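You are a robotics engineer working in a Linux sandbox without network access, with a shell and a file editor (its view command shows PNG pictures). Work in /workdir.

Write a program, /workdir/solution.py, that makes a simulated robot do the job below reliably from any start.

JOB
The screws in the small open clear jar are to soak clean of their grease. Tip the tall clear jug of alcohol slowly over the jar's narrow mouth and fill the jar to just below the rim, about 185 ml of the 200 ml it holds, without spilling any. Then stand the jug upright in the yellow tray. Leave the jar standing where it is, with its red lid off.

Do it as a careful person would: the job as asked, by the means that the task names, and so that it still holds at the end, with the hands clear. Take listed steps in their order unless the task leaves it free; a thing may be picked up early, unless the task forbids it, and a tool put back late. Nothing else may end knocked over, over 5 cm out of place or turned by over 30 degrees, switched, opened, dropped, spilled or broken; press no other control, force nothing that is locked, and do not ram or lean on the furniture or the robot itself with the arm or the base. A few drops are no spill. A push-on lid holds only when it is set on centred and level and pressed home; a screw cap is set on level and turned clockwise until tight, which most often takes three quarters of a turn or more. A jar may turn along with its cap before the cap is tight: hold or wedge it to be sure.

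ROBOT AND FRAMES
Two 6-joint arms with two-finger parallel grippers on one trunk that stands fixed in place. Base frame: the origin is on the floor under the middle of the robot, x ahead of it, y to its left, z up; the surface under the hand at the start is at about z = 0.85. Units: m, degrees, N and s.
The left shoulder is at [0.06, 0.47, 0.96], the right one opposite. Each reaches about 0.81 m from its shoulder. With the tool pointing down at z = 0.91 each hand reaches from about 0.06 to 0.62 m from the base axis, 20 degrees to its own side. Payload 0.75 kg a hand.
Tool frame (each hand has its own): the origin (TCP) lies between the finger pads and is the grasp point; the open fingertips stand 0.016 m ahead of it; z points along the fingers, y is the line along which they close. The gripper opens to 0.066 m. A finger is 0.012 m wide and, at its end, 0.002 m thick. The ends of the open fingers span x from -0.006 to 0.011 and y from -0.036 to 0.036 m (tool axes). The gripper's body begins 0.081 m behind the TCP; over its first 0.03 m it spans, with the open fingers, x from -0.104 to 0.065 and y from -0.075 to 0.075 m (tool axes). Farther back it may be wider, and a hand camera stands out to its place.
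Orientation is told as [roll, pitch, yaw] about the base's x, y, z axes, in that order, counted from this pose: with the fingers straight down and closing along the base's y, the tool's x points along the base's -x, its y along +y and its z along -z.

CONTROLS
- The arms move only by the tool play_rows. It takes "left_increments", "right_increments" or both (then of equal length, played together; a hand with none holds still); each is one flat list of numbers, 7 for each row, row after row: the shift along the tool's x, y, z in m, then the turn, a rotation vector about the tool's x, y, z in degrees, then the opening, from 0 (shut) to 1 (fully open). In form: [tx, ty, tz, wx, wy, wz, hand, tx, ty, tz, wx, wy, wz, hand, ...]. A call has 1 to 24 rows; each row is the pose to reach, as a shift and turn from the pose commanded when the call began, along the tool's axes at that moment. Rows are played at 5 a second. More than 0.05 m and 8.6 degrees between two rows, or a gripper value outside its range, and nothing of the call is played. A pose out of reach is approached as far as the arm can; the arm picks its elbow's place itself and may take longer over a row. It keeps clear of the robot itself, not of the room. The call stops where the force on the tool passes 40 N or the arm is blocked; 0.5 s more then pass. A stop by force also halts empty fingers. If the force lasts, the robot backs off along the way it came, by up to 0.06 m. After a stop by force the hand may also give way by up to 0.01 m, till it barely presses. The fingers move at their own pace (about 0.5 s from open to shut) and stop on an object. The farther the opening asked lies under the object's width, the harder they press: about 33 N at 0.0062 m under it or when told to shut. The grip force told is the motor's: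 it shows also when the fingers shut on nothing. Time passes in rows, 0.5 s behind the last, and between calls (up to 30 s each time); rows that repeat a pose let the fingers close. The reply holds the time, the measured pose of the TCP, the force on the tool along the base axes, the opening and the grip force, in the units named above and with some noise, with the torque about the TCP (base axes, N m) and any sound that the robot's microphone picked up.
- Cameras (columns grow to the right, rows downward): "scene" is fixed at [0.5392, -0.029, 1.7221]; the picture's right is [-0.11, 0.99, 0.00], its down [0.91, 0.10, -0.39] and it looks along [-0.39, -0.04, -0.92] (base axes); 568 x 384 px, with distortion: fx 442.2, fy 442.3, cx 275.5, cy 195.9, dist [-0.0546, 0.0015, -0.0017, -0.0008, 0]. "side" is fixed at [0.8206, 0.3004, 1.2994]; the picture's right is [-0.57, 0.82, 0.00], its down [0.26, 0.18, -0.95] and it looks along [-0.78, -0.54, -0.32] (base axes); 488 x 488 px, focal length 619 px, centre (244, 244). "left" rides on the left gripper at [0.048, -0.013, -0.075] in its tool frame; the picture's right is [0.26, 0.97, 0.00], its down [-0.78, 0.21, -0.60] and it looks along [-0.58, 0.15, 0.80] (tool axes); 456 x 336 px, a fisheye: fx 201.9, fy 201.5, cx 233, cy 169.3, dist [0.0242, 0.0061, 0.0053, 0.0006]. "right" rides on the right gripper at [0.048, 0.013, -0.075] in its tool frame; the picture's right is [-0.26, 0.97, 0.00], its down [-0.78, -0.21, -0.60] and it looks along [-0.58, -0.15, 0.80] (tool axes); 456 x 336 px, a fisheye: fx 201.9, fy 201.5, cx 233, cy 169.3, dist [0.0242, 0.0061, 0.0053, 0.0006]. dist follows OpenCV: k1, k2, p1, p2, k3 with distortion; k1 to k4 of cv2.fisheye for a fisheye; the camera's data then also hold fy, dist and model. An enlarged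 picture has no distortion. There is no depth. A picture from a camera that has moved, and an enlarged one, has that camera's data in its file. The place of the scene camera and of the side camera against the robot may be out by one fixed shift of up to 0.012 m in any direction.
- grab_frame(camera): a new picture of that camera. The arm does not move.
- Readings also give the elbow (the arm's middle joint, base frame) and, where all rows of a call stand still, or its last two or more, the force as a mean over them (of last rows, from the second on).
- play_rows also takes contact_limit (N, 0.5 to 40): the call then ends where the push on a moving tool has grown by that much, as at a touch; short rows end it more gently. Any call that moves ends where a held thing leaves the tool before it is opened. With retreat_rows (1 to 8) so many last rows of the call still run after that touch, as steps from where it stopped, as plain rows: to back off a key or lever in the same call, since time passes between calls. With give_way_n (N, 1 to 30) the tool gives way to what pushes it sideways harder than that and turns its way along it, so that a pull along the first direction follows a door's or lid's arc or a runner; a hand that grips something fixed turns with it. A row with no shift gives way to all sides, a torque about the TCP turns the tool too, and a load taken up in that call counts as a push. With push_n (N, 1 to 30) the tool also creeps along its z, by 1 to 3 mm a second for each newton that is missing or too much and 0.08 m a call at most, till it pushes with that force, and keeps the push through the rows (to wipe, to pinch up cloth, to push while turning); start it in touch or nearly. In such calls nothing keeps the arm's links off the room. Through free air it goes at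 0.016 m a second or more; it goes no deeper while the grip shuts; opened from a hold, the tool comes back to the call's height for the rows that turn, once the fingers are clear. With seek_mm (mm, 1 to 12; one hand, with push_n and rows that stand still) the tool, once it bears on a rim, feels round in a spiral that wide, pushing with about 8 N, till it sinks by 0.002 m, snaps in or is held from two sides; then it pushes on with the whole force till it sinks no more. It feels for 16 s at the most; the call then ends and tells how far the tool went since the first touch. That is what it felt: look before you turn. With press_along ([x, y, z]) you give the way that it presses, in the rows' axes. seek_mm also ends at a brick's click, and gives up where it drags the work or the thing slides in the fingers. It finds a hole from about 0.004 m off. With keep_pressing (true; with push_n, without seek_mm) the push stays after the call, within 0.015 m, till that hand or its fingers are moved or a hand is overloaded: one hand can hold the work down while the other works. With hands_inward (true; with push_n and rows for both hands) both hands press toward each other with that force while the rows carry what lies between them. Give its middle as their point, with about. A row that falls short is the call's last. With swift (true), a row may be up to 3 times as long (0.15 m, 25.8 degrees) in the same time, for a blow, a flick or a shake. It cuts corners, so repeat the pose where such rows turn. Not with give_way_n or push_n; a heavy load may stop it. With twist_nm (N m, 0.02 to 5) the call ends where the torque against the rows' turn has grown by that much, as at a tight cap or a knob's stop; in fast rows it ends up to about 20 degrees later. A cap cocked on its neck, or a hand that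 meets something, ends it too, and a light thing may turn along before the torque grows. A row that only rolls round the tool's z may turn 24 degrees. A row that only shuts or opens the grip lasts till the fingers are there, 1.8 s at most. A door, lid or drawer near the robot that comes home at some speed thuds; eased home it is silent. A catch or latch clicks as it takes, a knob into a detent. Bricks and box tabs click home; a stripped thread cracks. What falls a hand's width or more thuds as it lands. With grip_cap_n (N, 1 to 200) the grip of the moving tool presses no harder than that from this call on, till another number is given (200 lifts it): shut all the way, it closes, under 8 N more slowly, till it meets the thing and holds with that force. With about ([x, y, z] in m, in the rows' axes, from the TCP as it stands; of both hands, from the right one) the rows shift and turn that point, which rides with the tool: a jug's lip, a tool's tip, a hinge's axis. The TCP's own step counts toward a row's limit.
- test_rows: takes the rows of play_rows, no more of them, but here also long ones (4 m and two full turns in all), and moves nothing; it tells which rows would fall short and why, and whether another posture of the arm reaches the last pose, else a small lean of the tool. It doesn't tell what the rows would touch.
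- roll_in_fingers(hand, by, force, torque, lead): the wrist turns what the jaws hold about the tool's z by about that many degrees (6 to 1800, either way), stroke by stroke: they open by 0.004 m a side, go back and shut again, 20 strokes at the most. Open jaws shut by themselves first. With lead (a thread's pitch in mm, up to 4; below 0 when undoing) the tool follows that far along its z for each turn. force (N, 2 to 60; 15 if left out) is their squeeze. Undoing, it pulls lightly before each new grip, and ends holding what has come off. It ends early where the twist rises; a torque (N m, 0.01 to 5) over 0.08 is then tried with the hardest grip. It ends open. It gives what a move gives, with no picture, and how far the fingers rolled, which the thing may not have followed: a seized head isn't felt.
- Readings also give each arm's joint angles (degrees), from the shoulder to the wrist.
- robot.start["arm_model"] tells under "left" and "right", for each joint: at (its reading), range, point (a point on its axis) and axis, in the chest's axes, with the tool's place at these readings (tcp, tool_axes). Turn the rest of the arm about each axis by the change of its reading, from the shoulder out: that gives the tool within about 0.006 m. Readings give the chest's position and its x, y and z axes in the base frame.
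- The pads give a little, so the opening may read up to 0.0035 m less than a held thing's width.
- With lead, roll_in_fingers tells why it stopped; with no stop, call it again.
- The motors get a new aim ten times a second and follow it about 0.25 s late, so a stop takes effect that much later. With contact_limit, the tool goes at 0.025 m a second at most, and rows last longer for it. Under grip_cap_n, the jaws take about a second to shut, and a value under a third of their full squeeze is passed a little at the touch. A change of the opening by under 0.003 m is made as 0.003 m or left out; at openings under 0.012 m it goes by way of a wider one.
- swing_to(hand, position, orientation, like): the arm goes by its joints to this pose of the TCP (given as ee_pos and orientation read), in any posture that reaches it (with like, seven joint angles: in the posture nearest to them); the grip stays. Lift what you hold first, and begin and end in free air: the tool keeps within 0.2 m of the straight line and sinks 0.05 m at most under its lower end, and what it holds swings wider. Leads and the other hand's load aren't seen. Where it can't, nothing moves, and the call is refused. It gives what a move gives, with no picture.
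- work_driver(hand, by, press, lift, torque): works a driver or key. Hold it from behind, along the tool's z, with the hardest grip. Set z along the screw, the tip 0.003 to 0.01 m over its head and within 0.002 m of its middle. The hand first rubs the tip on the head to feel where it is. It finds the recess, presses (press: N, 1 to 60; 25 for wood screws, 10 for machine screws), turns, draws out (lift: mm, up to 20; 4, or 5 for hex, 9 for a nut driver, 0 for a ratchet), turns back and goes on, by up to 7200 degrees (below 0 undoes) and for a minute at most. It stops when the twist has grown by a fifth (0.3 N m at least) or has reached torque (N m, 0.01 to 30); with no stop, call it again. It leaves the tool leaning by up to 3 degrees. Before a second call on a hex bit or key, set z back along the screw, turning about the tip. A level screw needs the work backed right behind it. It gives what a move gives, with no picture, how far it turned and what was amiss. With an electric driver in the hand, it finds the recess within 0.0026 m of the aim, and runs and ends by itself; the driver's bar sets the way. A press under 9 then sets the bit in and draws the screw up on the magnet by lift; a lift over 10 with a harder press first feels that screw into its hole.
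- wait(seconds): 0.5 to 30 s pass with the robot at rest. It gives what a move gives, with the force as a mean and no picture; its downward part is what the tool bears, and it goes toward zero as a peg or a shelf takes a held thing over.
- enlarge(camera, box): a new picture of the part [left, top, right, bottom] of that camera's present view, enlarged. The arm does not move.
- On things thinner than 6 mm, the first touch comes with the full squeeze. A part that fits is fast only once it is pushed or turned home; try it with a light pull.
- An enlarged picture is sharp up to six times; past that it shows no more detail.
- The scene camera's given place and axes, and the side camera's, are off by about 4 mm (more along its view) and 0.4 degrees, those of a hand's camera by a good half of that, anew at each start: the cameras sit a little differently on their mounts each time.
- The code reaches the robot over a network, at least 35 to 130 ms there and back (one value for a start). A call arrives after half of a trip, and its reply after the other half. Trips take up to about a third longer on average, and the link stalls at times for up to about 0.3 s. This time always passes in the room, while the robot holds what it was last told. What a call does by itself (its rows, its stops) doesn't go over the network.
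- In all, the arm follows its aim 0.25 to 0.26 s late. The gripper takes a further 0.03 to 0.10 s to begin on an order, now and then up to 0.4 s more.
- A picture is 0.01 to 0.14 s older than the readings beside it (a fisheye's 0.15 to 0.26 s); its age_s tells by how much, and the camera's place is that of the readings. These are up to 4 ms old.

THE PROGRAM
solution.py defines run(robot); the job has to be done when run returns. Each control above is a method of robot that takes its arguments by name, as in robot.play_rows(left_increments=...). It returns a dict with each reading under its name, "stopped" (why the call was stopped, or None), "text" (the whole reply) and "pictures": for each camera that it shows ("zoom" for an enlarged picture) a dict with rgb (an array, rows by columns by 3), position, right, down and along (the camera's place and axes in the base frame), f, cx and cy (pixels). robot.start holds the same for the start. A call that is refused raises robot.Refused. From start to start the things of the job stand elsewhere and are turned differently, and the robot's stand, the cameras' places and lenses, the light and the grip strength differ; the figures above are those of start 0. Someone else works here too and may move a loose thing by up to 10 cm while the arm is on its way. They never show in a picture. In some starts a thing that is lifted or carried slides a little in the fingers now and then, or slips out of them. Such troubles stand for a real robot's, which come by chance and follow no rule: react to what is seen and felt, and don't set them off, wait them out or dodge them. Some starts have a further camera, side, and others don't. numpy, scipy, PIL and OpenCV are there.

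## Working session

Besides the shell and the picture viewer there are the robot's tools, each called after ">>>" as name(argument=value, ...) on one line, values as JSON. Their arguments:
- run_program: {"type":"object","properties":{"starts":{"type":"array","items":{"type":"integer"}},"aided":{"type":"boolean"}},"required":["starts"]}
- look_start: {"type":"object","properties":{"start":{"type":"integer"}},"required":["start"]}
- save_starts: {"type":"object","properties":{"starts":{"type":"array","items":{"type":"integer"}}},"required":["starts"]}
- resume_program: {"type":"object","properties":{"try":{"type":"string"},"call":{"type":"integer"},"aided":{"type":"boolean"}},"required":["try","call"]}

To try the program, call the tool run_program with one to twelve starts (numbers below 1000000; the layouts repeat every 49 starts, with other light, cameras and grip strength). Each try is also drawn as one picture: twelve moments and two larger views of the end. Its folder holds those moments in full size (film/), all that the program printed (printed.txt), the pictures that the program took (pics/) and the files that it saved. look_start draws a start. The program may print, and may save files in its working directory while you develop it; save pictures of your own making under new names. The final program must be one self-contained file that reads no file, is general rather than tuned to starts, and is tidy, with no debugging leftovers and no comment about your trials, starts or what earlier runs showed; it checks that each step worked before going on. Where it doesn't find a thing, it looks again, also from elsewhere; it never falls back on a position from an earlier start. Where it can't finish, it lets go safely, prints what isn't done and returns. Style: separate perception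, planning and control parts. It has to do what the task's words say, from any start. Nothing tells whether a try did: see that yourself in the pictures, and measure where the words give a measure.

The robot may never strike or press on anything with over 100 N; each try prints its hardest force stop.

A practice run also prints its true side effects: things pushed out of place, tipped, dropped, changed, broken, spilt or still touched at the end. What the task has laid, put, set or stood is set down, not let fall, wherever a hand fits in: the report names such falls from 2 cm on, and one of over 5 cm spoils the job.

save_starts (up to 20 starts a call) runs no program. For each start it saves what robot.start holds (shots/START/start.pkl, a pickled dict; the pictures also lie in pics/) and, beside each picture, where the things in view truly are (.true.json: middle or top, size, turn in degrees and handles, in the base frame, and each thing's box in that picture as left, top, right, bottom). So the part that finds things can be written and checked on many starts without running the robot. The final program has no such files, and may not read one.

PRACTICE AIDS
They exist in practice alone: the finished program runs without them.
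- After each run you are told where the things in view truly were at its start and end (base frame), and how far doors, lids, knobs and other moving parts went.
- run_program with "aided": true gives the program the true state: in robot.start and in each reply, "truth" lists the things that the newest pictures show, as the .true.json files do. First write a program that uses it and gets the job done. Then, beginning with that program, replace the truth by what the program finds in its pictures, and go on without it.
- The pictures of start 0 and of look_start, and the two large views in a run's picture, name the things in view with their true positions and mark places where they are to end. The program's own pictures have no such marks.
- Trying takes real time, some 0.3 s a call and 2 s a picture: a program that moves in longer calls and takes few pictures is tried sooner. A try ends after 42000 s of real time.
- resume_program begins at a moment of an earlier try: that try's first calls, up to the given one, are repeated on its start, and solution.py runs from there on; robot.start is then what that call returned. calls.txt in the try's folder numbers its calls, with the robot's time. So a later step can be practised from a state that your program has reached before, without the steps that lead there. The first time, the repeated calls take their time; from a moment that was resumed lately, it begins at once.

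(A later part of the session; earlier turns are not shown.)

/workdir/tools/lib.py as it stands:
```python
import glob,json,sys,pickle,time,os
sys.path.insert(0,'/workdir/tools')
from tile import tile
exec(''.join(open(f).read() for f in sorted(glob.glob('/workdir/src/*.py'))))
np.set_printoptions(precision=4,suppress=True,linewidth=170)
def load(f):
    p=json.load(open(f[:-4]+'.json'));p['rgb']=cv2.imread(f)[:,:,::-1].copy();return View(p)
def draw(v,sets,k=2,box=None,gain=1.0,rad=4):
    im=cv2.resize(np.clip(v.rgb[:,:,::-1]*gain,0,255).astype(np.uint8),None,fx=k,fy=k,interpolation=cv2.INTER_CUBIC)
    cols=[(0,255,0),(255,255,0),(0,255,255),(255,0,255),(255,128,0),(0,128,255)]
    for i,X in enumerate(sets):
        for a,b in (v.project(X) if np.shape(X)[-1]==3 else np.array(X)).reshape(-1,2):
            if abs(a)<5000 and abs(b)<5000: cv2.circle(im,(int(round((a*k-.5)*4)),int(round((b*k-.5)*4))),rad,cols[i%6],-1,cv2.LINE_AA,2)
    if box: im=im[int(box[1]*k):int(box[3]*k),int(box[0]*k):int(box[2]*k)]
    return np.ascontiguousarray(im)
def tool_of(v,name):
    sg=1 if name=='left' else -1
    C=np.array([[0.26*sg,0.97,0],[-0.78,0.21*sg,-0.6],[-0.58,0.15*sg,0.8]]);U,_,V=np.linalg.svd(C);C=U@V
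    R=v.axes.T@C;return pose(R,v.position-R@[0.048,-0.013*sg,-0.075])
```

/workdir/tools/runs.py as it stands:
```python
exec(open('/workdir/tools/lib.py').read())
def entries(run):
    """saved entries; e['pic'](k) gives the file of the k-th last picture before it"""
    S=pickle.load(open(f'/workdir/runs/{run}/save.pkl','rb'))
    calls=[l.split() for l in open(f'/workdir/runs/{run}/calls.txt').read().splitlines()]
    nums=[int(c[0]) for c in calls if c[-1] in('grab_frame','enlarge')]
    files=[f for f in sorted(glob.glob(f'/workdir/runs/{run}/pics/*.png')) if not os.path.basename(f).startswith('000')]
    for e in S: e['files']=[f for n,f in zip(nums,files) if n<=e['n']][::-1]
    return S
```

```bash
cd /workdir; cat src/j_pour.py src/k_job.py; cat exp/dev4.py
```

```text
# ================================================================ control: the pour

WANTED_ML, ENOUGH_ML, BRIMFUL_ML = 185.0, 178.0, 198.0
FIRST_PORTION_ML, SAFE_PORTION_ML, DREGS_ML, VOLUME_MARGIN = 115.0, 45.0, 25.0, 5.0
SURFACE_FOUND, LEVEL_FOUND = 0.18, 0.1
FAR, NEAR = 0.032, 0.008


class Filling:
    """What is known of the liquid.

    ml is in the jar, and seen tells whether a camera has confirmed that. totals lists each sighting of the jug's
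    level as the millilitres in both vessels and how clearly the level showed.
    """

    def __init__(self):
        self.ml, self.seen, self.run_out, self.totals = 0.0, True, False, []

    def note_surfaces(self, surfaces):
        self.totals += [(jug_volume(depth) + self.ml, clearness) for depth, clearness in surfaces
                        if clearness > SURFACE_FOUND]

    def in_jug(self):
        """Millilitres in the jug, erring high: then the flow starts late rather than early."""
        totals, clearness = np.array(self.totals).T
        return consensus(totals, 3 / clearness)[0] - self.ml + VOLUME_MARGIN

    def full(self):
        return self.ml >= ENOUGH_ML

    def ended(self):
        return self.full() or self.run_out

    def next_portion(self):
        """First the greater part, then what is missing; only half of that while the level is not seen."""
        if FIRST_PORTION_ML - self.ml > SAFE_PORTION_ML:
            return FIRST_PORTION_ML - self.ml
        missing = WANTED_ML - self.ml
        return missing if self.seen or missing < SAFE_PORTION_ML else missing / 2


class Pour:
    """Tips the jug over the jar while the other hand's camera watches.

    ring is the jar's ring in the pouring arm's frame, seen_ring the same in the watching arm's frame.
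    """

    def __init__(self, carrier, filling, failed_yaws):
        self.carrier, self.filling, self.failed_yaws = carrier, filling, failed_yaws
        self.arm, self.watcher = carrier.arm, carrier.other
        self.plan = self.wide = self.ring = self.seen_ring = self.volume = None

    def brim(self):
        return tilt_holding(self.volume)

    def look_for_jar(self):
        """Takes the jar's new place if the scene camera shows it elsewhere."""
        robot, bench = self.arm.robot, self.carrier.bench
        scene = take_picture(robot, "scene")
        jar = find_jar(scene, lambda point, reach: enlarge(robot, "scene", scene, point, reach))
        if jar is not None and 0.005 < norm(jar - bench.jar) < 0.13:
            bench.jar = jar

    def choose_direction(self):
        """Plans the pour, and once more with the vertical as the arm will read it there."""
        carrier, bench, grip = self.carrier, self.carrier.bench, self.carrier.grip
        jar = bench.jar + carrier.offset
        grip.up = carrier.up_at(pose(TOOL_DOWN, jar))
        for again in (False, True):
            if again:
                grip.up = carrier.up_at(grip.skewed(self.plan.skew).tool(self.plan.stage))
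            self.plan = plan_pour(grip, self.watcher.links, jar, self.brim(), bench.clutter.room, LEAST_EASE,
                                  self.failed_yaws)
            if self.plan is None:
                raise Setback("the jar is out of reach")

    def take_places(self):
        """Brings the jug to its waiting place and the other hand to where it sees the jar."""
        carrier, bench = self.carrier, self.carrier.bench
        carrier.grip = carrier.grip.skewed(self.plan.skew)
        carrier.carry(self.plan.stage)
        self.watcher.swing(self.plan.watch)
        self.wide = self.watcher.look()
        ring, share = fit_ring(self.closer(bench.jar, 0.12), standing(bench.jar), 0.075, 0.03, 0.1)
        if share > 0.3:
            ring, share = fit_ring(self.closer(origin(ring), 0.05), ring, 0.006, 0.015, 0.1)
        if share < JAR_FOUND:
            raise Setback("the jar is not where it stood")
        self.ring = standing(bench.jar + carrier.offset, carrier.grip.up)
        self.seen_ring = pose(turn_onto(UP, axis_of(ring)) @ turn(UP, self.plan.yaw), origin(ring))

    def closer(self, point, reach):
        return enlarge(self.arm.robot, self.watcher.name, self.wide, point, reach)

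    def sight_from_side(self, reach):
        jug = self.carrier.jug()
        guess = self.seen_ring @ inverse(facing(self.ring, jug)) @ jug
        middle = 0.75 * apply(guess, -0.5 * JUG_HEIGHT * UP) + 0.25 * origin(self.seen_ring)
        zoom = self.closer(middle, 0.095 + reach / 2)
        ring, share = fit_ring(zoom, self.seen_ring)
        if share < 0.35 or norm(origin(ring) - origin(self.seen_ring)) > 0.008:
            raise Setback("the jar has moved")
        return Sighting(zoom, self.seen_ring, guess, reach)

    def sight_from_above(self, sighting, beside, reach):
        bench, yaw = self.carrier.bench, self.plan.yaw
        middle = bench.jar + turn(UP, yaw) @ sighting.at(beside)[:3] - 0.065 * heading(yaw)
        zoom = enlarge(self.arm.robot, "scene", bench.overview, middle, 0.095 + reach / 2)
        return sighting.from_above(zoom, bench.jar, yaw, beside, reach + 0.008)

    def measure(self, reach):
        """Updates the ring's pose, searching so far from what is expected; tells whether the cameras agree.

        Three cameras and the arm's own readings vote on the lip's sideways offset and on the tilt.
        """
        view = self.carrier.check_hold()
        jug, up = self.carrier.jug(), axis_of(self.ring)
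        expected, sighting = lip_state(self.ring, jug), self.sight_from_side(reach)
        if sighting.quality < 0.28 or norm((sighting.at(expected[1]) - expected)[:3]) > reach + 0.004:
            return False
        offsets = [(expected[1], 0.4 * reach), (sighting.state[1], 0.008)]
        tilts = [(expected[3], 0.3 + 40 * reach), (sighting.state[3], 0.9)]
        from_hand = sighting.from_hand(view, jug, up)
        if from_hand is not None:
            offsets.append((from_hand, 0.0035))
        beside, tilt, quality = self.sight_from_above(sighting, expected[1], reach)
        if quality > 0.25:
            offsets.append((beside, 0.002 if quality > 0.45 else 0.004))
        if quality > 0.45:
            tilts.append((tilt, 0.6))
        beside, agree = consensus(*zip(*offsets))
        state = np.append(sighting.at(beside)[:3], consensus(*zip(*tilts))[0])
        self.ring = ring_for(state, jug, up)
        return bool(agree[2:].any() and agree.sum() > 1)

    def locate(self, reach):
        if not (self.measure(reach) or self.measure(max(reach, 2 * NEAR))):
            raise Setback("the cameras do not agree on where the lip is")

    def line_up(self):
        """Brings the lip down over the mouth, at a tilt safely short of pouring."""
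        yaw, brim = self.plan.yaw, self.brim()
        self.carrier.carry(approach_pose(self.ring, yaw, brim))
        self.locate(FAR)
        for short, raised in LINE_UP:
            jug = pouring_pose(self.ring, yaw, brim - short, brim, raised)
            self.arm.move(self.carrier.grip.tool(jug), 0.02, 4.0)
            self.locate(NEAR)

    def tilts(self, tools):
        return angle_between(axis_of(self.ring), axis_of(np.asarray(tools) @ self.carrier.grip.held))

    def take_stock(self, amount, doubt):
        """Books an amount as poured, and puts that right by the level that the watching camera shows."""
        self.volume -= amount
        self.filling.ml += amount
        views = []
        for _ in range(4):
            views.append(self.closer(apply(self.seen_ring, -0.015 * UP), 0.055))
            time.sleep(0.08)
        ml, clearness = jar_content(views, self.seen_ring, self.filling.ml, doubt)
        self.filling.seen = clearness > LEVEL_FOUND
        if self.filling.seen:
            self.filling.ml = ml

    def portion(self, wanted):
        """Pours in one steady move that ends with the flow cut off, reads the level and returns the tool's poses."""
        carrier, start = self.carrier, self.arm.pose
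        tools = carrier.grip.tool(plan_portion(self.ring, self.plan.yaw, self.volume, self.tilts(start), wanted))
        if self.arm.links.ease(tools).min() < -2:
            raise Setback("the pour is out of reach")
        try:
            self.arm.follow(tools)
        except Setback:
            amount = max(self.volume - jug_holds(self.tilts(self.arm.pose)), 0.0)
            if carrier.holding():
                self.stop_flow()
            self.take_stock(amount, 40.0)
            raise
        self.take_stock(poured(self.volume, self.tilts([start, *tools])), 12.0)
        return [start, *tools]

    def stop_flow(self):
        """Tips the jug back about its lip from wherever it is, rising so that its wall stays clear of the jar."""
        up, jug = axis_of(self.ring), self.carrier.jug()
        lip, back = lip_of(jug, up), turn(np.cross(axis_of(jug), up), CUT_OFF_TILT * CUT_OFF)
        self.arm.follow(pose(back, lip - back @ lip + np.outer(0.01 * CUT_OFF, up)) @ self.arm.pose)

    def fill(self):
        """Pours in portions till the level is right or the jug has run out.

        The jug may give in the fingers as it tips, so what is left in it is reckoned from how it sits afterwards.
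        """
        for _ in range(5):
            volume = self.volume
            tools = self.portion(self.filling.next_portion())
            self.filling.run_out = self.volume < DREGS_ML
            if self.filling.ended():
                return
            self.locate(NEAR)
            self.volume = volume - poured(volume, self.tilts(tools))
        raise Setback("the level in the jar does not rise")

    def withdraw(self):
        """Raises the jug off the jar and sends the watching hand away."""
        if self.carrier.holding() and self.ring is not None:
            self.arm.recover()
            self.carrier.track()
            self.carrier.carry(self.plan.stage, checked=False)
        self.watcher.park()

    def run(self):
        """Fills the jar; where the cameras fail to guide the lip, it tries from another direction."""
        for last in (False, False, True):
            self.volume, self.ring = self.filling.in_jug(), None
            self.look_for_jar()
            self.choose_direction()
            try:
                self.take_places()
                self.line_up()
                return self.fill()
            except Setback as setback:
                if isinstance(setback, Slip) or not self.carrier.holding():
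                    raise
                self.failed_yaws.append(self.plan.yaw)
                if last or self.filling.ended():
                    raise
                print("Pouring from another direction, because", setback)
            finally:
                self.withdraw()
# ================================================================ control: the job

MOST_LEGS, MOST_SETBACKS = 14, 7
USUAL_JUG_ML = 290.0


class Job:
    def __init__(self, robot):
        self.robot = robot
        self.arms = {name: Arm(robot, name) for name in ("left", "right")}
        self.filling, self.in_tray, self.dropped = Filling(), False, False
        self.hints, self.failures, self.failed_yaws, self.carrier = [], Counter(), [], None

    def ended(self):
        return self.filling.ended() and self.in_tray

    def step(self):
        """Looks over the bench and, unless the job has ended, takes the jug one leg further."""
        arms = list(self.arms.values())
        bench = survey(self.robot, arms, self.hints)
        self.in_tray = bench.in_tray(bench.jug, -0.008)
        if self.ended():
            return
        brim = tilt_holding(self.filling.in_jug() if self.filling.totals else USUAL_JUG_ML)
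        leg = plan_leg([arm.links for arm in arms], bench, brim, self.filling.ended(), self.failures)
        if leg is None:
            raise Setback("no hand reaches far enough")
        other = next(arm for arm in arms if arm.name != leg.name)
        self.carrier, self.in_tray = Carrier(self.arms[leg.name], other, bench), False
        self.travel(leg, self.carrier)

    def travel(self, leg, carrier):
        """Picks the jug up, pours if the leg says so, and stands it; what fails is noted for the next plan."""
        part = "take"
        try:
            jug, surfaces = carrier.reach_for(leg.lean)
            self.filling.note_surfaces(surfaces)
            if leg.pours and not self.filling.totals:
                raise Setback("the level in the jug does not show")
            carrier.pick_up(jug)
            if leg.pours:
                part = "pour"
                Pour(carrier, self.filling, self.failed_yaws).run()
                part = "take"
            self.hints = [carrier.set_down(carrier.to_tray() if leg.to_tray else carrier.to_spot(leg.spot_costs))]
        except Setback as setback:
            self.failures[part, leg.name, leg.lean] += not (isinstance(setback, Slip) or carrier.lost())
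            raise

    def free_hands(self):
        """Stands a jug that is still held on the bench and draws the fingers out; tells whether that worked."""
        carrier = self.carrier
        for _ in range(3):
            self.dropped = self.dropped or bool(carrier and carrier.lost())
            try:
                if carrier and carrier.holding():
                    carrier.other.park()
                    carrier.arm.recover()
                    carrier.track()
                    carrier.rise()
                    self.hints = [carrier.set_down(carrier.to_spot(checked=False))]
                elif carrier and carrier.round_wall:
                    self.hints = [origin(carrier.jug()) * [1, 1, 0] + (TABLE_Z + JUG_HEIGHT) * UP]
                    carrier.let_go()
                for arm in self.arms.values():
                    arm.park()
                return True
            except Setback as setback:
                print("The hands are not yet free, because", setback)
        return False

    def report(self):
        filling, amount = self.filling, f"about {self.filling.ml:.0f} ml"
        faults = [text for holds, text in (
            (not filling.full(), f"Not done: the jar holds only {amount}."),
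            (filling.run_out and not filling.full(), "The jug has no more to give."),
            (filling.ml > BRIMFUL_ML, "Not as asked: the jar is full to the brim and may have run over."),
            (not filling.seen, f"Not confirmed: the level in the jar did not show; {amount} is only reckoned."),
            (self.dropped, "Not as asked: the jug slipped out of the fingers, and alcohol may have been spilt."),
            (not self.in_tray, "Not done: the jug is not seen standing in the tray.")) if holds]
        print("\n".join(faults) or f"Done: the jar holds {amount} and the jug stands in the tray.")


def run(robot):
    job, setbacks = Job(robot), 0
    for _ in range(MOST_LEGS):
        try:
            job.step()
        except Setback as setback:
            print("A step failed, because", setback)
            setbacks += 1
            if not job.free_hands() or setbacks == MOST_SETBACKS:
                break
        if job.ended():
            break
    else:
        job.free_hands()
    job.report()
# ---- dev instrumentation
import time as _time, pickle as _pickle, os as _os, traceback as _tb
np.set_printoptions(precision=4,suppress=True,linewidth=200)
try: START=int(_os.getcwd().split('start')[-1])
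except Exception: START=-1
_log=open('log.txt','w');_T=[0.0,0]
def log(*a):
    print('%5.1f #%d'%tuple(_T),*a,file=_log);_log.flush()
def mm(v): return np.round(np.asarray(v)*1000,1)
def st(s): return '[%5.1f %5.1f %5.1f %5.1f]'%(s[0]*1e3,s[1]*1e3,s[2]*1e3-15.5,s[3])
class Logged:
    def __init__(s,robot): s._r=robot;s.start=robot.start;s.Refused=robot.Refused;s.t0=_time.time();s.last=robot.start
    def __getattr__(s,k):
        def call(**kw):
            r=getattr(s._r,k)(**kw);_T[1]+=1;s.last=r
            if r.get('t'): _T[0]=r['t']
            return r
        return call
def thing(r,name):
    for t in r.get('truth',[]):
        if t['name']==name: return t
def wrap(owner,name,after):
    f=owner[name] if isinstance(owner,dict) else getattr(owner,name)
    def g(*a,**k):
        t=_time.process_time()
        try: r=f(*a,**k)
        except Setback as e:
            log(name,'SETBACK',e);raise
        x=after(r,*a)
        if x is not None: log(name,x,'(%.2fs)'%(_time.process_time()-t))
        return r
    if isinstance(owner,dict): owner[name]=g
    else: setattr(owner,name,g)
G=globals();SAVE=[]
def keep(kind,**k):
    SAVE.append(dict(kind=kind,t=_T[0],n=_T[1],**k))
def dump(): _pickle.dump(SAVE,open('save.pkl','wb'))
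def _wet(b,robot):
    for dx in (-0.07,0.07): enlarge(robot,'scene',b.overview,b.jar*[1,1,0]+[dx,0,0.85],0.085);keep('wet',jar=b.jar)
    dump();return ''
wrap(G,'survey',lambda b,*a:_wet(b,a[0])+f'jug {mm(b.jug)} jar {mm(b.jar)} tray {mm(origin(b.tray))}')
wrap(G,'plan_leg',lambda l,*a:l and f'{l.name} lean {l.lean} pours {l.pours} tray {l.to_tray} cost {l.cost:.1f}')
wrap(G,'search_jug',lambda r,v,g,*a:(keep('fit_jug',guess=g[len(g)//2],fit=r[0],q=r[1]),None if not v.fisheye else f'{mm(origin(r[0])-origin(g[0]))} lean {angle_between(axis_of(r[0]),axis_of(g[0])):.1f} q {r[1]:.2f}')[1])
wrap(G,'jug_surface',lambda r,v,j:(keep('surface',jug=j,r=r),f'{mm(r[0])} V {jug_volume(r[0]):.0f} score {r[1]:.2f}')[1])
wrap(G,'search_held_jug',lambda r,v,g,*a:f'{mm(origin(r[0])-origin(g))} q {r[1]:.2f}')
wrap(G,'find_tray',lambda r,v,*a:f'{mm(origin(r[0]))} share {r[1]:.2f} ')
wrap(Carrier,'track',lambda r,c:(keep('track',jug=c.jug(),tool=c.arm.pose),f'centre {mm(origin(c.grip.held))} axis {np.round(axis_of(c.grip.held),3)} depth {mm(c.grip.depth())} q {c.quality:.2f} gap {c.arm.gap} tilt {angle_between(axis_of(c.jug()),c.grip.up):.1f} '+str((thing(c.arm.robot.last,"alcohol jug") or {}).get("tilt","")))[1])
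wrap(Carrier,'reach_for',lambda r,c,*a:f'offset {mm(c.offset)} up {c.grip.up}')
wrap(Carrier,'set_down',lambda r,c,j:f'at {mm(r)} vs plan {mm(r+c.offset-origin(j))}')
wrap(Carrier,'let_go',lambda r,c:'')
wrap(Arm,'follow',lambda r,a,p,*k:f'{a.name} n {len(p)} err {mm(origin(a.pose)-origin(p[-1]))} {separation(a.pose,p[-1])[1]:.1f} ease {a.links.ease(np.array(p)).min():.0f} z {a.pose[2,3]:.4f} F {norm(a.robot.last[a.name+"_contact_force"]):.0f}')
wrap(Pour,'take_places',lambda r,p:f'yaw {p.plan.yaw} skew {p.plan.skew} brim {p.brim():.1f} seen {mm(origin(p.seen_ring)-p.carrier.bench.jar)} {axis_of(p.seen_ring)} eye {wrapped(azimuth(p.wide.position-origin(p.seen_ring))-p.plan.yaw):.0f} {norm(p.wide.position-origin(p.seen_ring)):.2f}')
_M={}
def _side(r,p,reach):
    _M.clear();_M['exp']=lip_state(p.ring,p.carrier.jug());_M['obs']=r.state;_M['q']=r.quality
    keep('side',ring=p.seen_ring,exp=_M['exp'],obs=_M['obs'])
wrap(Pour,'sight_from_side',_side)
wrap(Sighting,'from_hand',lambda r,*a:_M.update(hand=r))
wrap(Sighting,'from_above',lambda r,*a:_M.update(above=r))
def _m(r,p,*a):
    jug=p.carrier.jug();s=lip_state(p.ring,jug)
    keep('measure',yaw=p.plan.yaw,held=p.carrier.grip.held,up=p.carrier.grip.up,sag=p.arm.sag,command=p.arm.command,volume=p.volume,wide={k:v for k,v in vars(p.wide).items() if k!='rgb'},jar=p.carrier.bench.jar,ring=p.seen_ring,state=s,jug=jug,myring=p.ring,**_M)
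    sl=np.radians(90-s[3])-JUG_TAPER;c=(s[2]-RING_TO_MOUTH-(JAR_NECK_R+s[0])*np.tan(sl))*np.cos(sl)
    votes='hand '+('-' if _M.get('hand') is None else '%.1f'%(_M['hand']*1e3))+(' above %.1f %.1f q%.2f'%(_M['above'][0]*1e3,*_M['above'][1:]) if 'above' in _M else '')
    true=(thing(p.arm.robot.last,"alcohol jug") or {}).get("tilt","")
    return f'{int(r)} exp {st(_M["exp"])} obs {st(_M["obs"])} q{_M["q"]:.2f} -> {st(s)} gap {c*1e3:.1f} {votes} true {true}'
wrap(Pour,'measure',_m)
def _pp(r,ring,yaw,volume,start,wanted):
    t=angle_between(axis_of(ring),axis_of(r));keep('portion',volume=volume,start=start,wanted=wanted,tilts=t,amount=wanted)
    return f'V {volume:.0f} brim {tilt_holding(volume):.1f} start {start:.1f} peak {t.max():.1f} rows {len(t)} amount {wanted:.0f}'
wrap(G,'plan_portion',_pp)
wrap(G,'jar_content',lambda r,views,ring,exp,doubt:(keep('level',ring=ring,expected=exp,result=r,count=len(views)),dump(),f'expected {exp:.0f} seen {r[0]:.0f} level {np.interp(r[0],JAR_VOLUMES,LEVELS)*1e3:.1f} clear {r[1]:.2f}')[2])
def _withdraw(p):
    if p.carrier.holding() and p.ring is not None:
        p.arm.recover();p.carrier.track();log('tilt after %.1f'%p.tilts(p.arm.pose))
        p.carrier.carry(p.plan.stage,checked=False)
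        p.closer(apply(p.seen_ring,-0.015*UP),0.055);keep('calm',ring=p.seen_ring)
    p.watcher.park()
Pour.withdraw=_withdraw
_play=Arm.play
def _p(a,c):
    q0=a.links.joints(a.pose);c0=a.links.joints(a.command);_play(a,c)
    SAVE.append(dict(kind='play',t=_T[0],n=_T[1],name=a.name,q0=q0,c0=c0,c=a.links.joints(np.array(c)),q=a.links.joints(a.pose),gap=a.gap,read=a.robot.last[a.name+'_joint angles'],force=a.robot.last[a.name+'_contact_force']))
Arm.play=_p
_run=run
def run(robot):
    robot=Logged(robot)
    try: _run(robot)
    except Exception:
        log(_tb.format_exc());print(_tb.format_exc()[-600:])
    keep('end');dump();log('end real %.0f'%(_time.time()-robot.t0))
```

```bash
cd /workdir; ls runs/019_start28 runs/019_start28/film; cat runs/019_start28/printed.txt; grep -n -E "plan_leg|SETBACK|survey|set_down|reach_for" runs/019_start28/log.txt | head -40
```

```text
runs/019_start28:
calls.txt
film
film.png
log.txt
pics
printed.txt
save.pkl
solution.py

runs/019_start28/film:
00_0s.png
01_21s.png
02_38s.png
03_57s.png
04_73s.png
05_93s.png
06_110s.png
07_135s.png
08_153s.png
09_188s.png
10_218s.png
11_258s.png
A step failed, because the jug has slid too far in the fingers
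A step failed, because the left arm was stopped (stopped in row 14 (left hand): the held thing left the tool; the commanded pose is now the measured one)
A step failed, because no camera shows the jug
A step failed, because no camera shows the jug
A step failed, because no camera shows the jug
A step failed, because no camera shows the jug or the tray
A step failed, because no camera shows the jug or the tray
Not done: the jar holds only about 0 ml.
Not as asked: the jug slipped out of the fingers, and alcohol may have been spilt.
Not done: the jug is not seen standing in the tray.
5:  9.0 #7 survey jug [ 397.7 -169.5  970. ] jar [475.6 183.  917. ] tray [317.5  49.8 879.7] (1.28s)
6:  9.0 #7 plan_leg right lean 20 pours False tray False cost 4.3 (1.00s)
13: 18.1 #11 reach_for offset [  3.4 -11.9   0.5] up [-0.0093  0.0125  0.9999] (0.43s)
39: 46.4 #37 set_down at [ 396.  -159.   970.9] vs plan [1.  6.  0.9] (0.08s)
42: 50.4 #43 survey jug [ 399.2 -159.3  970. ] jar [475.6 183.  917. ] tray [317.7  49.8 879.5] (1.22s)
43: 50.4 #43 plan_leg right lean 20 pours False tray False cost 4.3 (0.87s)
50: 59.4 #47 reach_for offset [  3.6 -12.1   0.5] up [-0.0075  0.0131  0.9999] (0.37s)
72: 87.1 #70 set_down at [441.9 -27.6 969.3] vs plan [ 1.9  2.4 -0.7] (0.08s)
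75: 92.6 #76 survey jug [442.3 -27.  970. ] jar [475.6 183.  917. ] tray [317.6  49.8 879.7] (1.18s)
76: 92.6 #76 plan_leg left lean 30 pours False tray False cost 2.6 (0.83s)
84:104.0 #81 reach_for offset [  1.6 -16.   18.9] up [-0.0167  0.114   0.9933] (0.39s)
96:118.8 #94 follow SETBACK the left arm was stopped (stopped in row 14 (left hand): the held thing left the tool; the commanded pose is now the measured one)
132:152.7 #125 survey SETBACK no camera shows the jug
164:177.8 #152 survey SETBACK no camera shows the jug
196:203.5 #179 survey SETBACK no camera shows the jug
233:230.2 #206 survey SETBACK no camera shows the jug or the tray
270:258.3 #233 survey SETBACK no camera shows the jug or the tray
```

```bash
cd /workdir; awk '$2=="#70",$2=="#100"' runs/019_start28/log.txt | cut -c1-220 | head -70; sed -n 86,98p runs/019_start28/calls.txt | cut -c1-300
```

```text
 87.1 #70 follow right n 6 err [-0.3 -0.2  3.6] 0.7 ease 18 z 1.0750 F 7 (0.01s)
 87.1 #70 let_go  (0.02s)
 87.1 #70 set_down at [441.9 -27.6 969.3] vs plan [ 1.9  2.4 -0.7] (0.08s)
 92.6 #71 follow right n 24 err [ 3.8 -4.4  0.4] 0.9 ease 14 z 1.1506 F 13 (0.01s)
 92.6 #74 find_tray [317.6  49.8 879.7] share 1.00  (0.35s)
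 92.6 #76 survey jug [442.3 -27.  970. ] jar [475.6 183.  917. ] tray [317.6  49.8 879.7] (1.18s)
 92.6 #76 plan_leg left lean 30 pours False tray False cost 2.6 (0.83s)
 98.2 #77 follow left n 13 err [-2.  -3.2  1.3] 0.7 ease 15 z 1.1248 F 16 (0.01s)
101.4 #78 follow left n 13 err [-3.9 -1.6  3.6] 0.6 ease 32 z 1.0521 F 13 (0.01s)
101.4 #79 search_jug [ -3.7 -19.7  26.2] lean 6.8 q 0.66 (0.23s)
101.4 #79 jug_surface 52.5 V 282 score 0.57 (0.01s)
104.0 #80 follow left n 8 err [-3.3 -1.5  1.6] 0.3 ease 15 z 1.0250 F 16 (0.01s)
104.0 #81 search_jug [ 5.3  3.7 -7.3] lean 0.2 q 0.68 (0.09s)
104.0 #81 jug_surface 52.0 V 284 score 0.61 (0.01s)
104.0 #81 reach_for offset [  1.6 -16.   18.9] up [-0.0167  0.114   0.9933] (0.39s)
106.8 #82 follow left n 10 err [-2.  -0.1  0.9] 0.4 ease 15 z 0.9662 F 7 (0.01s)
106.8 #83 search_jug [ 0.8  8.2 -2. ] lean 0.8 q 0.55 (0.08s)
108.0 #84 follow left n 2 err [0.3 0.8 0.8] 0.3 ease 28 z 0.9640 F 27 (0.00s)
108.0 #85 search_jug [1. 1. 2.] lean 0.0 q 0.58 (0.08s)
110.9 #88 search_held_jug [-5.4 -0.3 -0.1] q 0.54 (0.61s)
110.9 #88 track centre [ -2.2  38.1 -26. ] axis [-0.489  0.019 -0.872] depth 24.5 q 0.54 gap 0.0066 tilt 1.4 1 (0.64s)
113.3 #89 follow left n 5 err [ 1.2  3.2 -9.6] 1.3 ease 25 z 0.9812 F 13 (0.01s)
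113.3 #90 track centre [ -2.1  38.3 -25.7] axis [-0.485  0.024 -0.874] depth 24.4 q 0.55 gap 0.0066 tilt 0.9 1 (0.03s)
114.4 #91 follow left n 2 err [ 1.5  1.8 -3.1] 0.8 ease 23 z 0.9876 F 12 (0.01s)
114.4 #92 track centre [ -2.   38.4 -25.7] axis [-0.484  0.025 -0.875] depth 24.5 q 0.56 gap 0.0066 tilt 0.9 0 (0.03s)
114.4 #93 track centre [ -2.   38.4 -25.8] axis [-0.484  0.025 -0.875] depth 24.5 q 0.55 gap 0.0066 tilt 0.9 0 (0.03s)
118.8 #94 follow SETBACK the left arm was stopped (stopped in row 14 (left hand): the held thing left the tool; the commanded pose is now the measured one)
121.0 #95 follow left n 8 err [-0.4  0.6  4.1] 0.9 ease 40 z 1.1181 F 10 (0.26s)
122.7 #96 follow left n 5 err [1.  0.4 1.9] 0.7 ease 49 z 1.1656 F 8 (0.13s)
122.7 #96 let_go  (0.40s)
126.7 #97 follow left n 17 err [2.4 1.6 0.3] 0.9 ease 14 z 1.1505 F 12 (0.24s)
126.7 #102 find_tray [315.6  51.  882.5] share 0.68  (0.39s)
131.1 #104 follow left n 7 err [-0.7 -0.9  1. ] 0.4 ease 9 z 1.2131 F 16 (0.14s)
131.1 #105 search_jug [17.3 -9.2  5.5] lean 4.1 q 0.30 (0.17s)
131.1 #105 search_jug [-19.1 -21.9 -20. ] lean 6.1 q 0.46 (0.17s)
131.1 #105 search_jug [-6.7 12.5 18.6] lean 1.8 q 0.32 (0.17s)
131.1 #105 search_jug [ 3.8 29.5 -8.2] lean 5.6 q 0.44 (0.17s)
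131.1 #105 search_jug [-16.7  10.2 -15.9] lean 2.8 q 0.42 (0.17s)
131.1 #105 search_jug [ 12.3 -11.2 -27.1] lean 6.6 q 0.44 (0.17s)
135.2 #109 follow left n 9 err [-2.6 -3.9  0.2] 0.9 ease 9 z 1.2123 F 20 (0.14s)
135.2 #110 search_jug [ 8.4 -9.  -8.1] lean 1.4 q 0.20 (0.20s)
135.2 #110 search_jug [-16.1  18.8   2.1] lean 6.7 q 0.42 (0.19s)
135.2 #110 search_jug [ -8.3   8.3 -33.3] lean 5.9 q 0.31 (0.19s)
135.2 #110 search_jug [-14.   14.  -25.7] lean 7.6 q 0.57 (0.20s)
135.2 #110 search_jug [35.2  3.3 -1.6] lean 2.9 q 0.38 (0.19s)
135.2 #110 search_jug [ 18.8  -4.  -42.2] lean 4.0 q 0.50 (0.20s)
140.8 #114 follow left n 15 err [ 2.   1.1 -0.8] 1.5 ease 10 z 1.1494 F 12 (0.23s)
142.8 #115 follow right n 7 err [ 2.2  1.3 -1.1] 0.6 ease 9 z 1.2110 F 18 (0.12s)
142.8 #116 search_jug [-13.6 -33.9  -7.4] lean 4.1 q 0.24 (0.20s)
142.8 #116 search_jug [ -1.9  28.5 -21.8] lean 2.1 q 0.42 (0.19s)
142.8 #116 search_jug [-17.1 -10.6   6.9] lean 4.3 q 0.34 (0.19s)
142.8 #116 search_jug [ -8.5 -36.2  -0.5] lean 2.2 q 0.46 (0.19s)
142.8 #116 search_jug [ 21.9  11.8 -42.1] lean 2.2 q 0.41 (0.19s)
142.8 #116 search_jug [-10.4 -39.2  -4.5] lean 5.5 q 0.40 (0.20s)
147.1 #120 follow right n 9 err [-3.3  3.1  1.3] 0.7 ease 9 z 1.2134 F 22 (0.16s)
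147.1 #121 search_jug [ -0.1  23.3 -14. ] lean 4.6 q 0.28 (0.21s)
147.1 #121 search_jug [-6.  -9.1 44.8] lean 3.3 q 0.37 (0.19s)
147.1 #121 search_jug [-15.   14.5   8.3] lean 2.7 q 0.32 (0.20s)
147.1 #121 search_jug [ -7.7 -24.6 -15.7] lean 4.0 q 0.39 (0.21s)
147.1 #121 search_jug [17.7 10.3 26.1] lean 2.7 q 0.29 (0.20s)
147.1 #121 search_jug [ 19.7 -16.8 -10.4] lean 4.1 q 0.23 (0.20s)
152.7 #125 follow right n 15 err [ 3.4 -1.2 -1.7] 0.9 ease 9 z 1.1485 F 14 (0.22s)
152.7 #125 survey SETBACK no camera shows the jug
152.7 #130 find_tray [314.6  51.5 882.3] share 0.62  (0.31s)
156.9 #132 follow left n 7 err [-0.9  0.4  0.1] 0.8 ease 9 z 1.2122 F 15 (0.10s)
156.9 #133 search_jug [ 20.8 -11.4   1.1] lean 3.4 q 0.29 (0.17s)
156.9 #133 search_jug [12.4  7.  29.8] lean 2.4 q 0.37 (0.17s)
156.9 #133 search_jug [-25.1  10.4  16.8] lean 2.9 q 0.37 (0.17s)
156.9 #133 search_jug [ 2.6 33.9 -4.3] lean 6.5 q 0.43 (0.16s)
156.9 #133 search_jug [ 9.3  7.3 -7.2] lean 5.5 q 0.35 (0.16s)
86 109.5 s play_rows
87 110.9 s play_rows
88 111.0 s grab_frame
89 113.3 s play_rows
90 113.3 s grab_frame
91 114.4 s play_rows
92 114.5 s grab_frame
93 114.6 s grab_frame
94 118.8 s play_rows
95 121.0 s play_rows
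96 122.7 s play_rows
97 126.7 s play_rows
98 126.8 s grab_frame
```

```bash
cd /workdir; ls runs/019_start28/pics | sed -n 1,70p | tr '\n' ' '; cat tools/mont.py; cat my/v1.py; sed -n 7,45p runs/019_start28/log.txt | cut -c1-200
```

```text
000_left.json 000_left.png 000_right.json 000_right.png 000_scene.json 000_scene.png 000_side.json 000_side.png 004_scene.json 004_scene.png 005_zoom.json 005_zoom.png 006_zoom.json 006_zoom.png 007_zoom.json 007_zoom.png 008_zoom.json 008_zoom.png 011_right.json 011_right.png 013_right.json 013_right.png 016_right.json 016_right.png 019_right.json 019_right.png 022_right.json 022_right.png 024_right.json 024_right.png 026_right.json 026_right.png 027_right.json 027_right.png 028_right.json 028_right.png 031_right.json 031_right.png 033_right.json 033_right.png 047_scene.json 047_scene.png 048_zoom.json 048_zoom.png 049_zoom.json 049_zoom.png 050_zoom.json 050_zoom.png 051_zoom.json 051_zoom.png 054_right.json 054_right.png 056_right.json 056_right.png 059_right.json 059_right.png 062_right.json 062_right.png 065_right.json 065_right.png 067_right.json 067_right.png 068_right.json 068_right.png 070_right.json 070_right.png 073_right.json 073_right.png 087_scene.json 087_scene.png import pickle,json,glob,os,sys,cv2,numpy as np
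cam=sys.argv[1]; ss=[int(a) for a in sys.argv[3:]]
ims=[]
for s in ss:
    d=pickle.load(open(f'shots/{s}/start.pkl','rb'))
    im=d['pictures'][cam]['rgb'][:,:,::-1].copy()
    cv2.putText(im,str(s),(5,20),0,0.7,(0,255,0),2)
    ims.append(im)
H=max(i.shape[0] for i in ims);W=max(i.shape[1] for i in ims)
n=3
rows=(len(ims)+n-1)//n
M=np.zeros((rows*H,n*W,3),np.uint8)
for k,i in enumerate(ims):
    M[k//n*H:k//n*H+i.shape[0],k%n*W:k%n*W+i.shape[1]]=i
cv2.imwrite(sys.argv[2],M)
exec(open('tools/runs.py').read())
# usage: v1.py run:call ...  hand pictures with guess (cyan) and fit (green)
ims=[];labs=[]
for a in sys.argv[1:]:
    run,n=a.split(':');E=entries(run.replace('_','_start'))
    e=[e for e in E if e['n']==int(n) and e['kind'] in('fit_jug','track')][-1]
    v=load(e['files'][0]);g=170/np.percentile(v.rgb,85)
    fit=e['fit'] if 'fit' in e else e['jug']
    sets=[jug_curves(v,fit)[0]]+([jug_curves(v,e['guess'])[0][::2]] if 'guess' in e else [])
    ims.append(draw(v,sets,2,gain=g));labs.append(a+' q%.2f'%e.get('q',0))
cv2.imwrite('my/a.png',tile(ims,2,760,labs))
 15.7 #8 follow right n 17 err [-5.1  2.8  0.5] 0.5 ease 15 z 1.0567 F 15 (0.01s)
 15.7 #9 search_jug [  2.8 -13.9   2.8] lean 0.7 q 0.73 (0.27s)
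 15.7 #9 jug_surface 52.5 V 282 score 0.53 (0.01s)
 18.1 #10 follow right n 7 err [-3.   2.3  1. ] 0.6 ease 49 z 0.9994 F 8 (0.01s)
 18.1 #11 search_jug [ 0.6  2.  -2.3] lean 0.4 q 0.67 (0.09s)
 18.1 #11 jug_surface 53.0 V 279 score 0.49 (0.01s)
 18.1 #11 reach_for offset [  3.4 -11.9   0.5] up [-0.0093  0.0125  0.9999] (0.43s)
 20.9 #12 follow right n 10 err [-1.   2.   0.1] 0.4 ease 39 z 0.9420 F 8 (0.01s)
 20.9 #13 search_jug [-0.5  0.9 -0.3] lean 0.1 q 0.58 (0.08s)
 23.9 #16 search_held_jug [-3.8  2.3  2.8] q 0.56 (0.66s)
 23.9 #16 track centre [ -0.6 -38.5 -30.2] axis [-0.328 -0.011 -0.945] depth 29.1 q 0.56 gap 0.005 tilt 1.9 2 (0.69s)
 26.3 #17 follow right n 5 err [-1.  -2.   0.6] 0.7 ease 39 z 0.9640 F 15 (0.02s)
 26.3 #18 search_held_jug [  3.   -1.2 -20.4] q 0.56 (0.61s)
 26.3 #18 track centre [  5.2 -40.4 -10.4] axis [-0.328 -0.138 -0.935] depth 13.6 q 0.56 gap 0.004 tilt 5.8 5 (0.64s)
 28.7 #19 follow right n 5 err [-0.8 -2.1 -5.1] 0.6 ease 44 z 0.9800 F 14 (0.05s)
 28.7 #20 track centre [  3.7 -41.4 -10.7] axis [-0.261 -0.063 -0.963] depth 11.9 q 0.54 gap 0.0036 tilt 4.2 5 (0.03s)
 29.8 #21 follow right n 2 err [-0.2 -0.8 -1.8] 0.5 ease 48 z 0.9819 F 14 (0.00s)
 29.8 #22 track centre [  3.7 -41.4 -10.7] axis [-0.26  -0.063 -0.964] depth 12.0 q 0.54 gap 0.0036 tilt 4.2 5 (0.03s)
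 29.8 #23 track centre [  3.7 -41.4 -10.7] axis [-0.26  -0.063 -0.964] depth 12.0 q 0.54 gap 0.0036 tilt 4.3 5 (0.03s)
 29.8 #24 track centre [  3.7 -41.4 -10.7] axis [-0.26  -0.062 -0.964] depth 12.0 q 0.54 gap 0.0036 tilt 4.3 5 (0.03s)
 31.6 #25 follow right n 2 err [-2.1  0.6 -0.8] 0.4 ease 50 z 0.9797 F 19 (0.01s)
 31.6 #26 track centre [  3.6 -41.4 -10.6] axis [-0.26  -0.063 -0.964] depth 11.9 q 0.54 gap 0.0036 tilt 0.4 0 (0.03s)
 32.8 #27 follow right n 2 err [-0.   2.3  2.4] 0.5 ease 51 z 0.9764 F 6 (0.00s)
 32.8 #28 track centre [  3.7 -41.4 -10.8] axis [-0.258 -0.063 -0.964] depth 12.1 q 0.54 gap 0.0036 tilt 0.6 1 (0.03s)
 34.1 #29 follow right n 3 err [ 2.  -0.2  0.4] 0.1 ease 51 z 0.9721 F 6 (0.00s)
 35.3 #30 follow right n 3 err [ 0.9  1.6 -0.3] 0.3 ease 50 z 0.9664 F 2 (0.00s)
 36.5 #31 follow right n 3 err [-0.2  1.2 -0.8] 0.3 ease 49 z 0.9609 F 3 (0.00s)
 37.7 #32 follow right n 3 err [1.9 0.9 2.4] 0.4 ease 48 z 0.9591 F 8 (0.00s)
 38.9 #33 follow right n 3 err [1.3 2.8 7. ] 0.9 ease 47 z 0.9587 F 18 (0.00s)
 44.8 #36 follow right n 6 err [-0.3  0.4  4.1] 0.6 ease 48 z 1.0013 F 10 (0.01s)
 46.4 #37 follow right n 5 err [-1.2  0.7  1.2] 0.3 ease 54 z 1.0553 F 10 (0.01s)
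 46.4 #37 let_go  (0.02s)
 46.4 #37 set_down at [ 396.  -159.   970.9] vs plan [1.  6.  0.9] (0.08s)
 50.4 #38 follow right n 17 err [ 3.  -2.4 -0.5] 1.1 ease 14 z 1.1497 F 13 (0.01s)
 50.4 #41 find_tray [317.7  49.8 879.5] share 1.00  (0.36s)
 50.4 #43 survey jug [ 399.2 -159.3  970. ] jar [475.6 183.  917. ] tray [317.7  49.8 879.5] (1.22s)
 50.4 #43 plan_leg right lean 20 pours False tray False cost 4.3 (0.87s)
 57.1 #44 follow right n 17 err [-3.4  2.3 -0.5] 0.9 ease 15 z 1.0557 F 16 (0.01s)
 57.1 #45 search_jug [  2.3 -13.3   2.4] lean 0.6 q 0.73 (0.22s)
```

View /workdir/runs/019_start28/film.png

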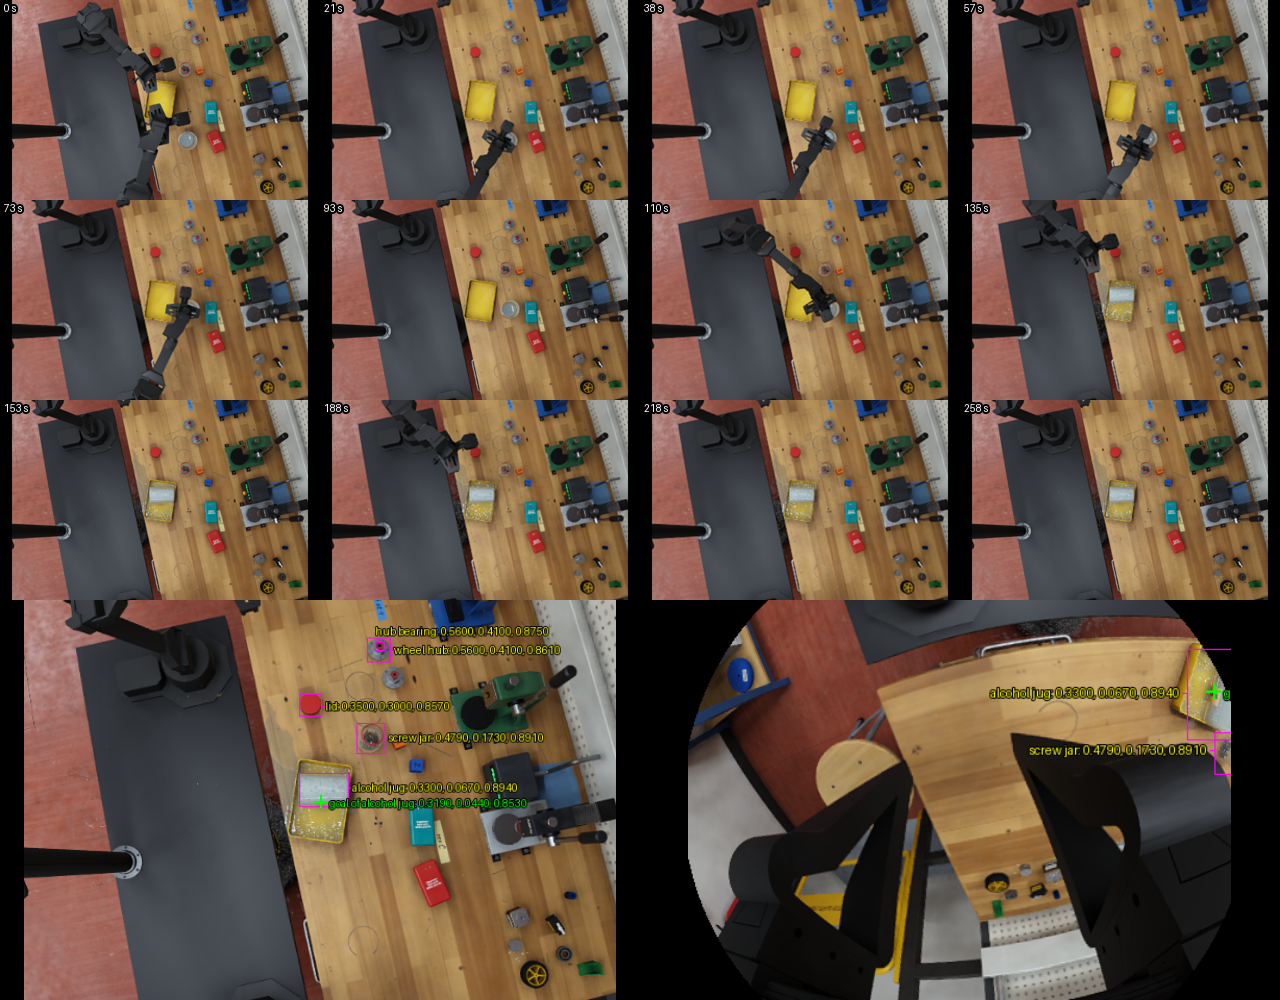

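```bash
cd /workdir; cat tools/runs.py | head -40; for d in runs/01[2-9]_start*; do if grep -q -E "slid|left the tool|no longer" $d/printed.txt 2>/dev/null; then echo "$d: $(grep -E 'slid|left the tool|no longer' $d/printed.txt | cut -c1-110 | tr '\n' '|')"; fi; done; ls runs | cut -d_ -f1 | uniq -c
```

```text
exec(open('/workdir/tools/lib.py').read())
def entries(run):
    """saved entries; e['pic'](k) gives the file of the k-th last picture before it"""
    S=pickle.load(open(f'/workdir/runs/{run}/save.pkl','rb'))
    calls=[l.split() for l in open(f'/workdir/runs/{run}/calls.txt').read().splitlines()]
    nums=[int(c[0]) for c in calls if c[-1] in('grab_frame','enlarge')]
    files=[f for f in sorted(glob.glob(f'/workdir/runs/{run}/pics/*.png')) if not os.path.basename(f).startswith('000')]
    for e in S: e['files']=[f for n,f in zip(nums,files) if n<=e['n']][::-1]
    return S
runs/012_start38: A step failed, because the jug has slid too far in the fingers|
runs/012_start4: A step failed, because the jug has slid too far in the fingers|A step failed, because the jug has slid too far in the fingers|
runs/012_start7: A step failed, because the jug has slid too far in the fingers|
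runs/015_start28: A step failed, because the left arm was stopped (stopped in row 6 (left hand): the held thing left the tool; t|A step failed, because the jug has slid too far in the fingers|
runs/016_start10: A step failed, because the left arm was stopped (stopped in row 8 (left hand): the held thing left the tool; t|
runs/016_start13: A step failed, because the jug has slid too far in the fingers|
runs/016_start17: A step failed, because the jug has slid too far in the fingers|
runs/016_start22: A step failed, because the jug has slid too far in the fingers|
runs/016_start23: A step failed, because the jug has slid too far in the fingers|
runs/016_start33: Pouring from another direction, because the lip is no longer seen over the jar|
runs/016_start34: A step failed, because the jug has slid too far in the fingers|A step failed, because the jug has slid too far in the fingers|A step failed, because the jug has slid too far in the fingers|A step failed, because the jug has slid too far in the fingers|
runs/017_start17: A step failed, because the left arm was stopped (stopped in row 8 (left hand): the held thing left the tool; t|A step failed, because the left arm was stopped (stopped in row 14 (left hand): the held thing left the tool; |A step failed, because the jug has slid too far in the fingers|A step failed, because the jug has slid too far in the fingers|
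runs/017_start22: A step failed, because the jug has slid too far in the fingers|
runs/017_start36: A step failed, because the jug has slid too far in the fingers|
runs/018_start34: A step failed, because the jug has slid too far in the fingers|
runs/019_start28: A step failed, because the jug has slid too far in the fingers|A step failed, because the left arm was stopped (stopped in row 14 (left hand): the held thing left the tool; |
      1 003
      1 004
      1 005
      2 006
      6 007
      4 008
      8 009
     12 010
     12 011
     12 012
      1 013
      1 014
     12 015
     12 016
     12 017
     12 018
     12 019
```

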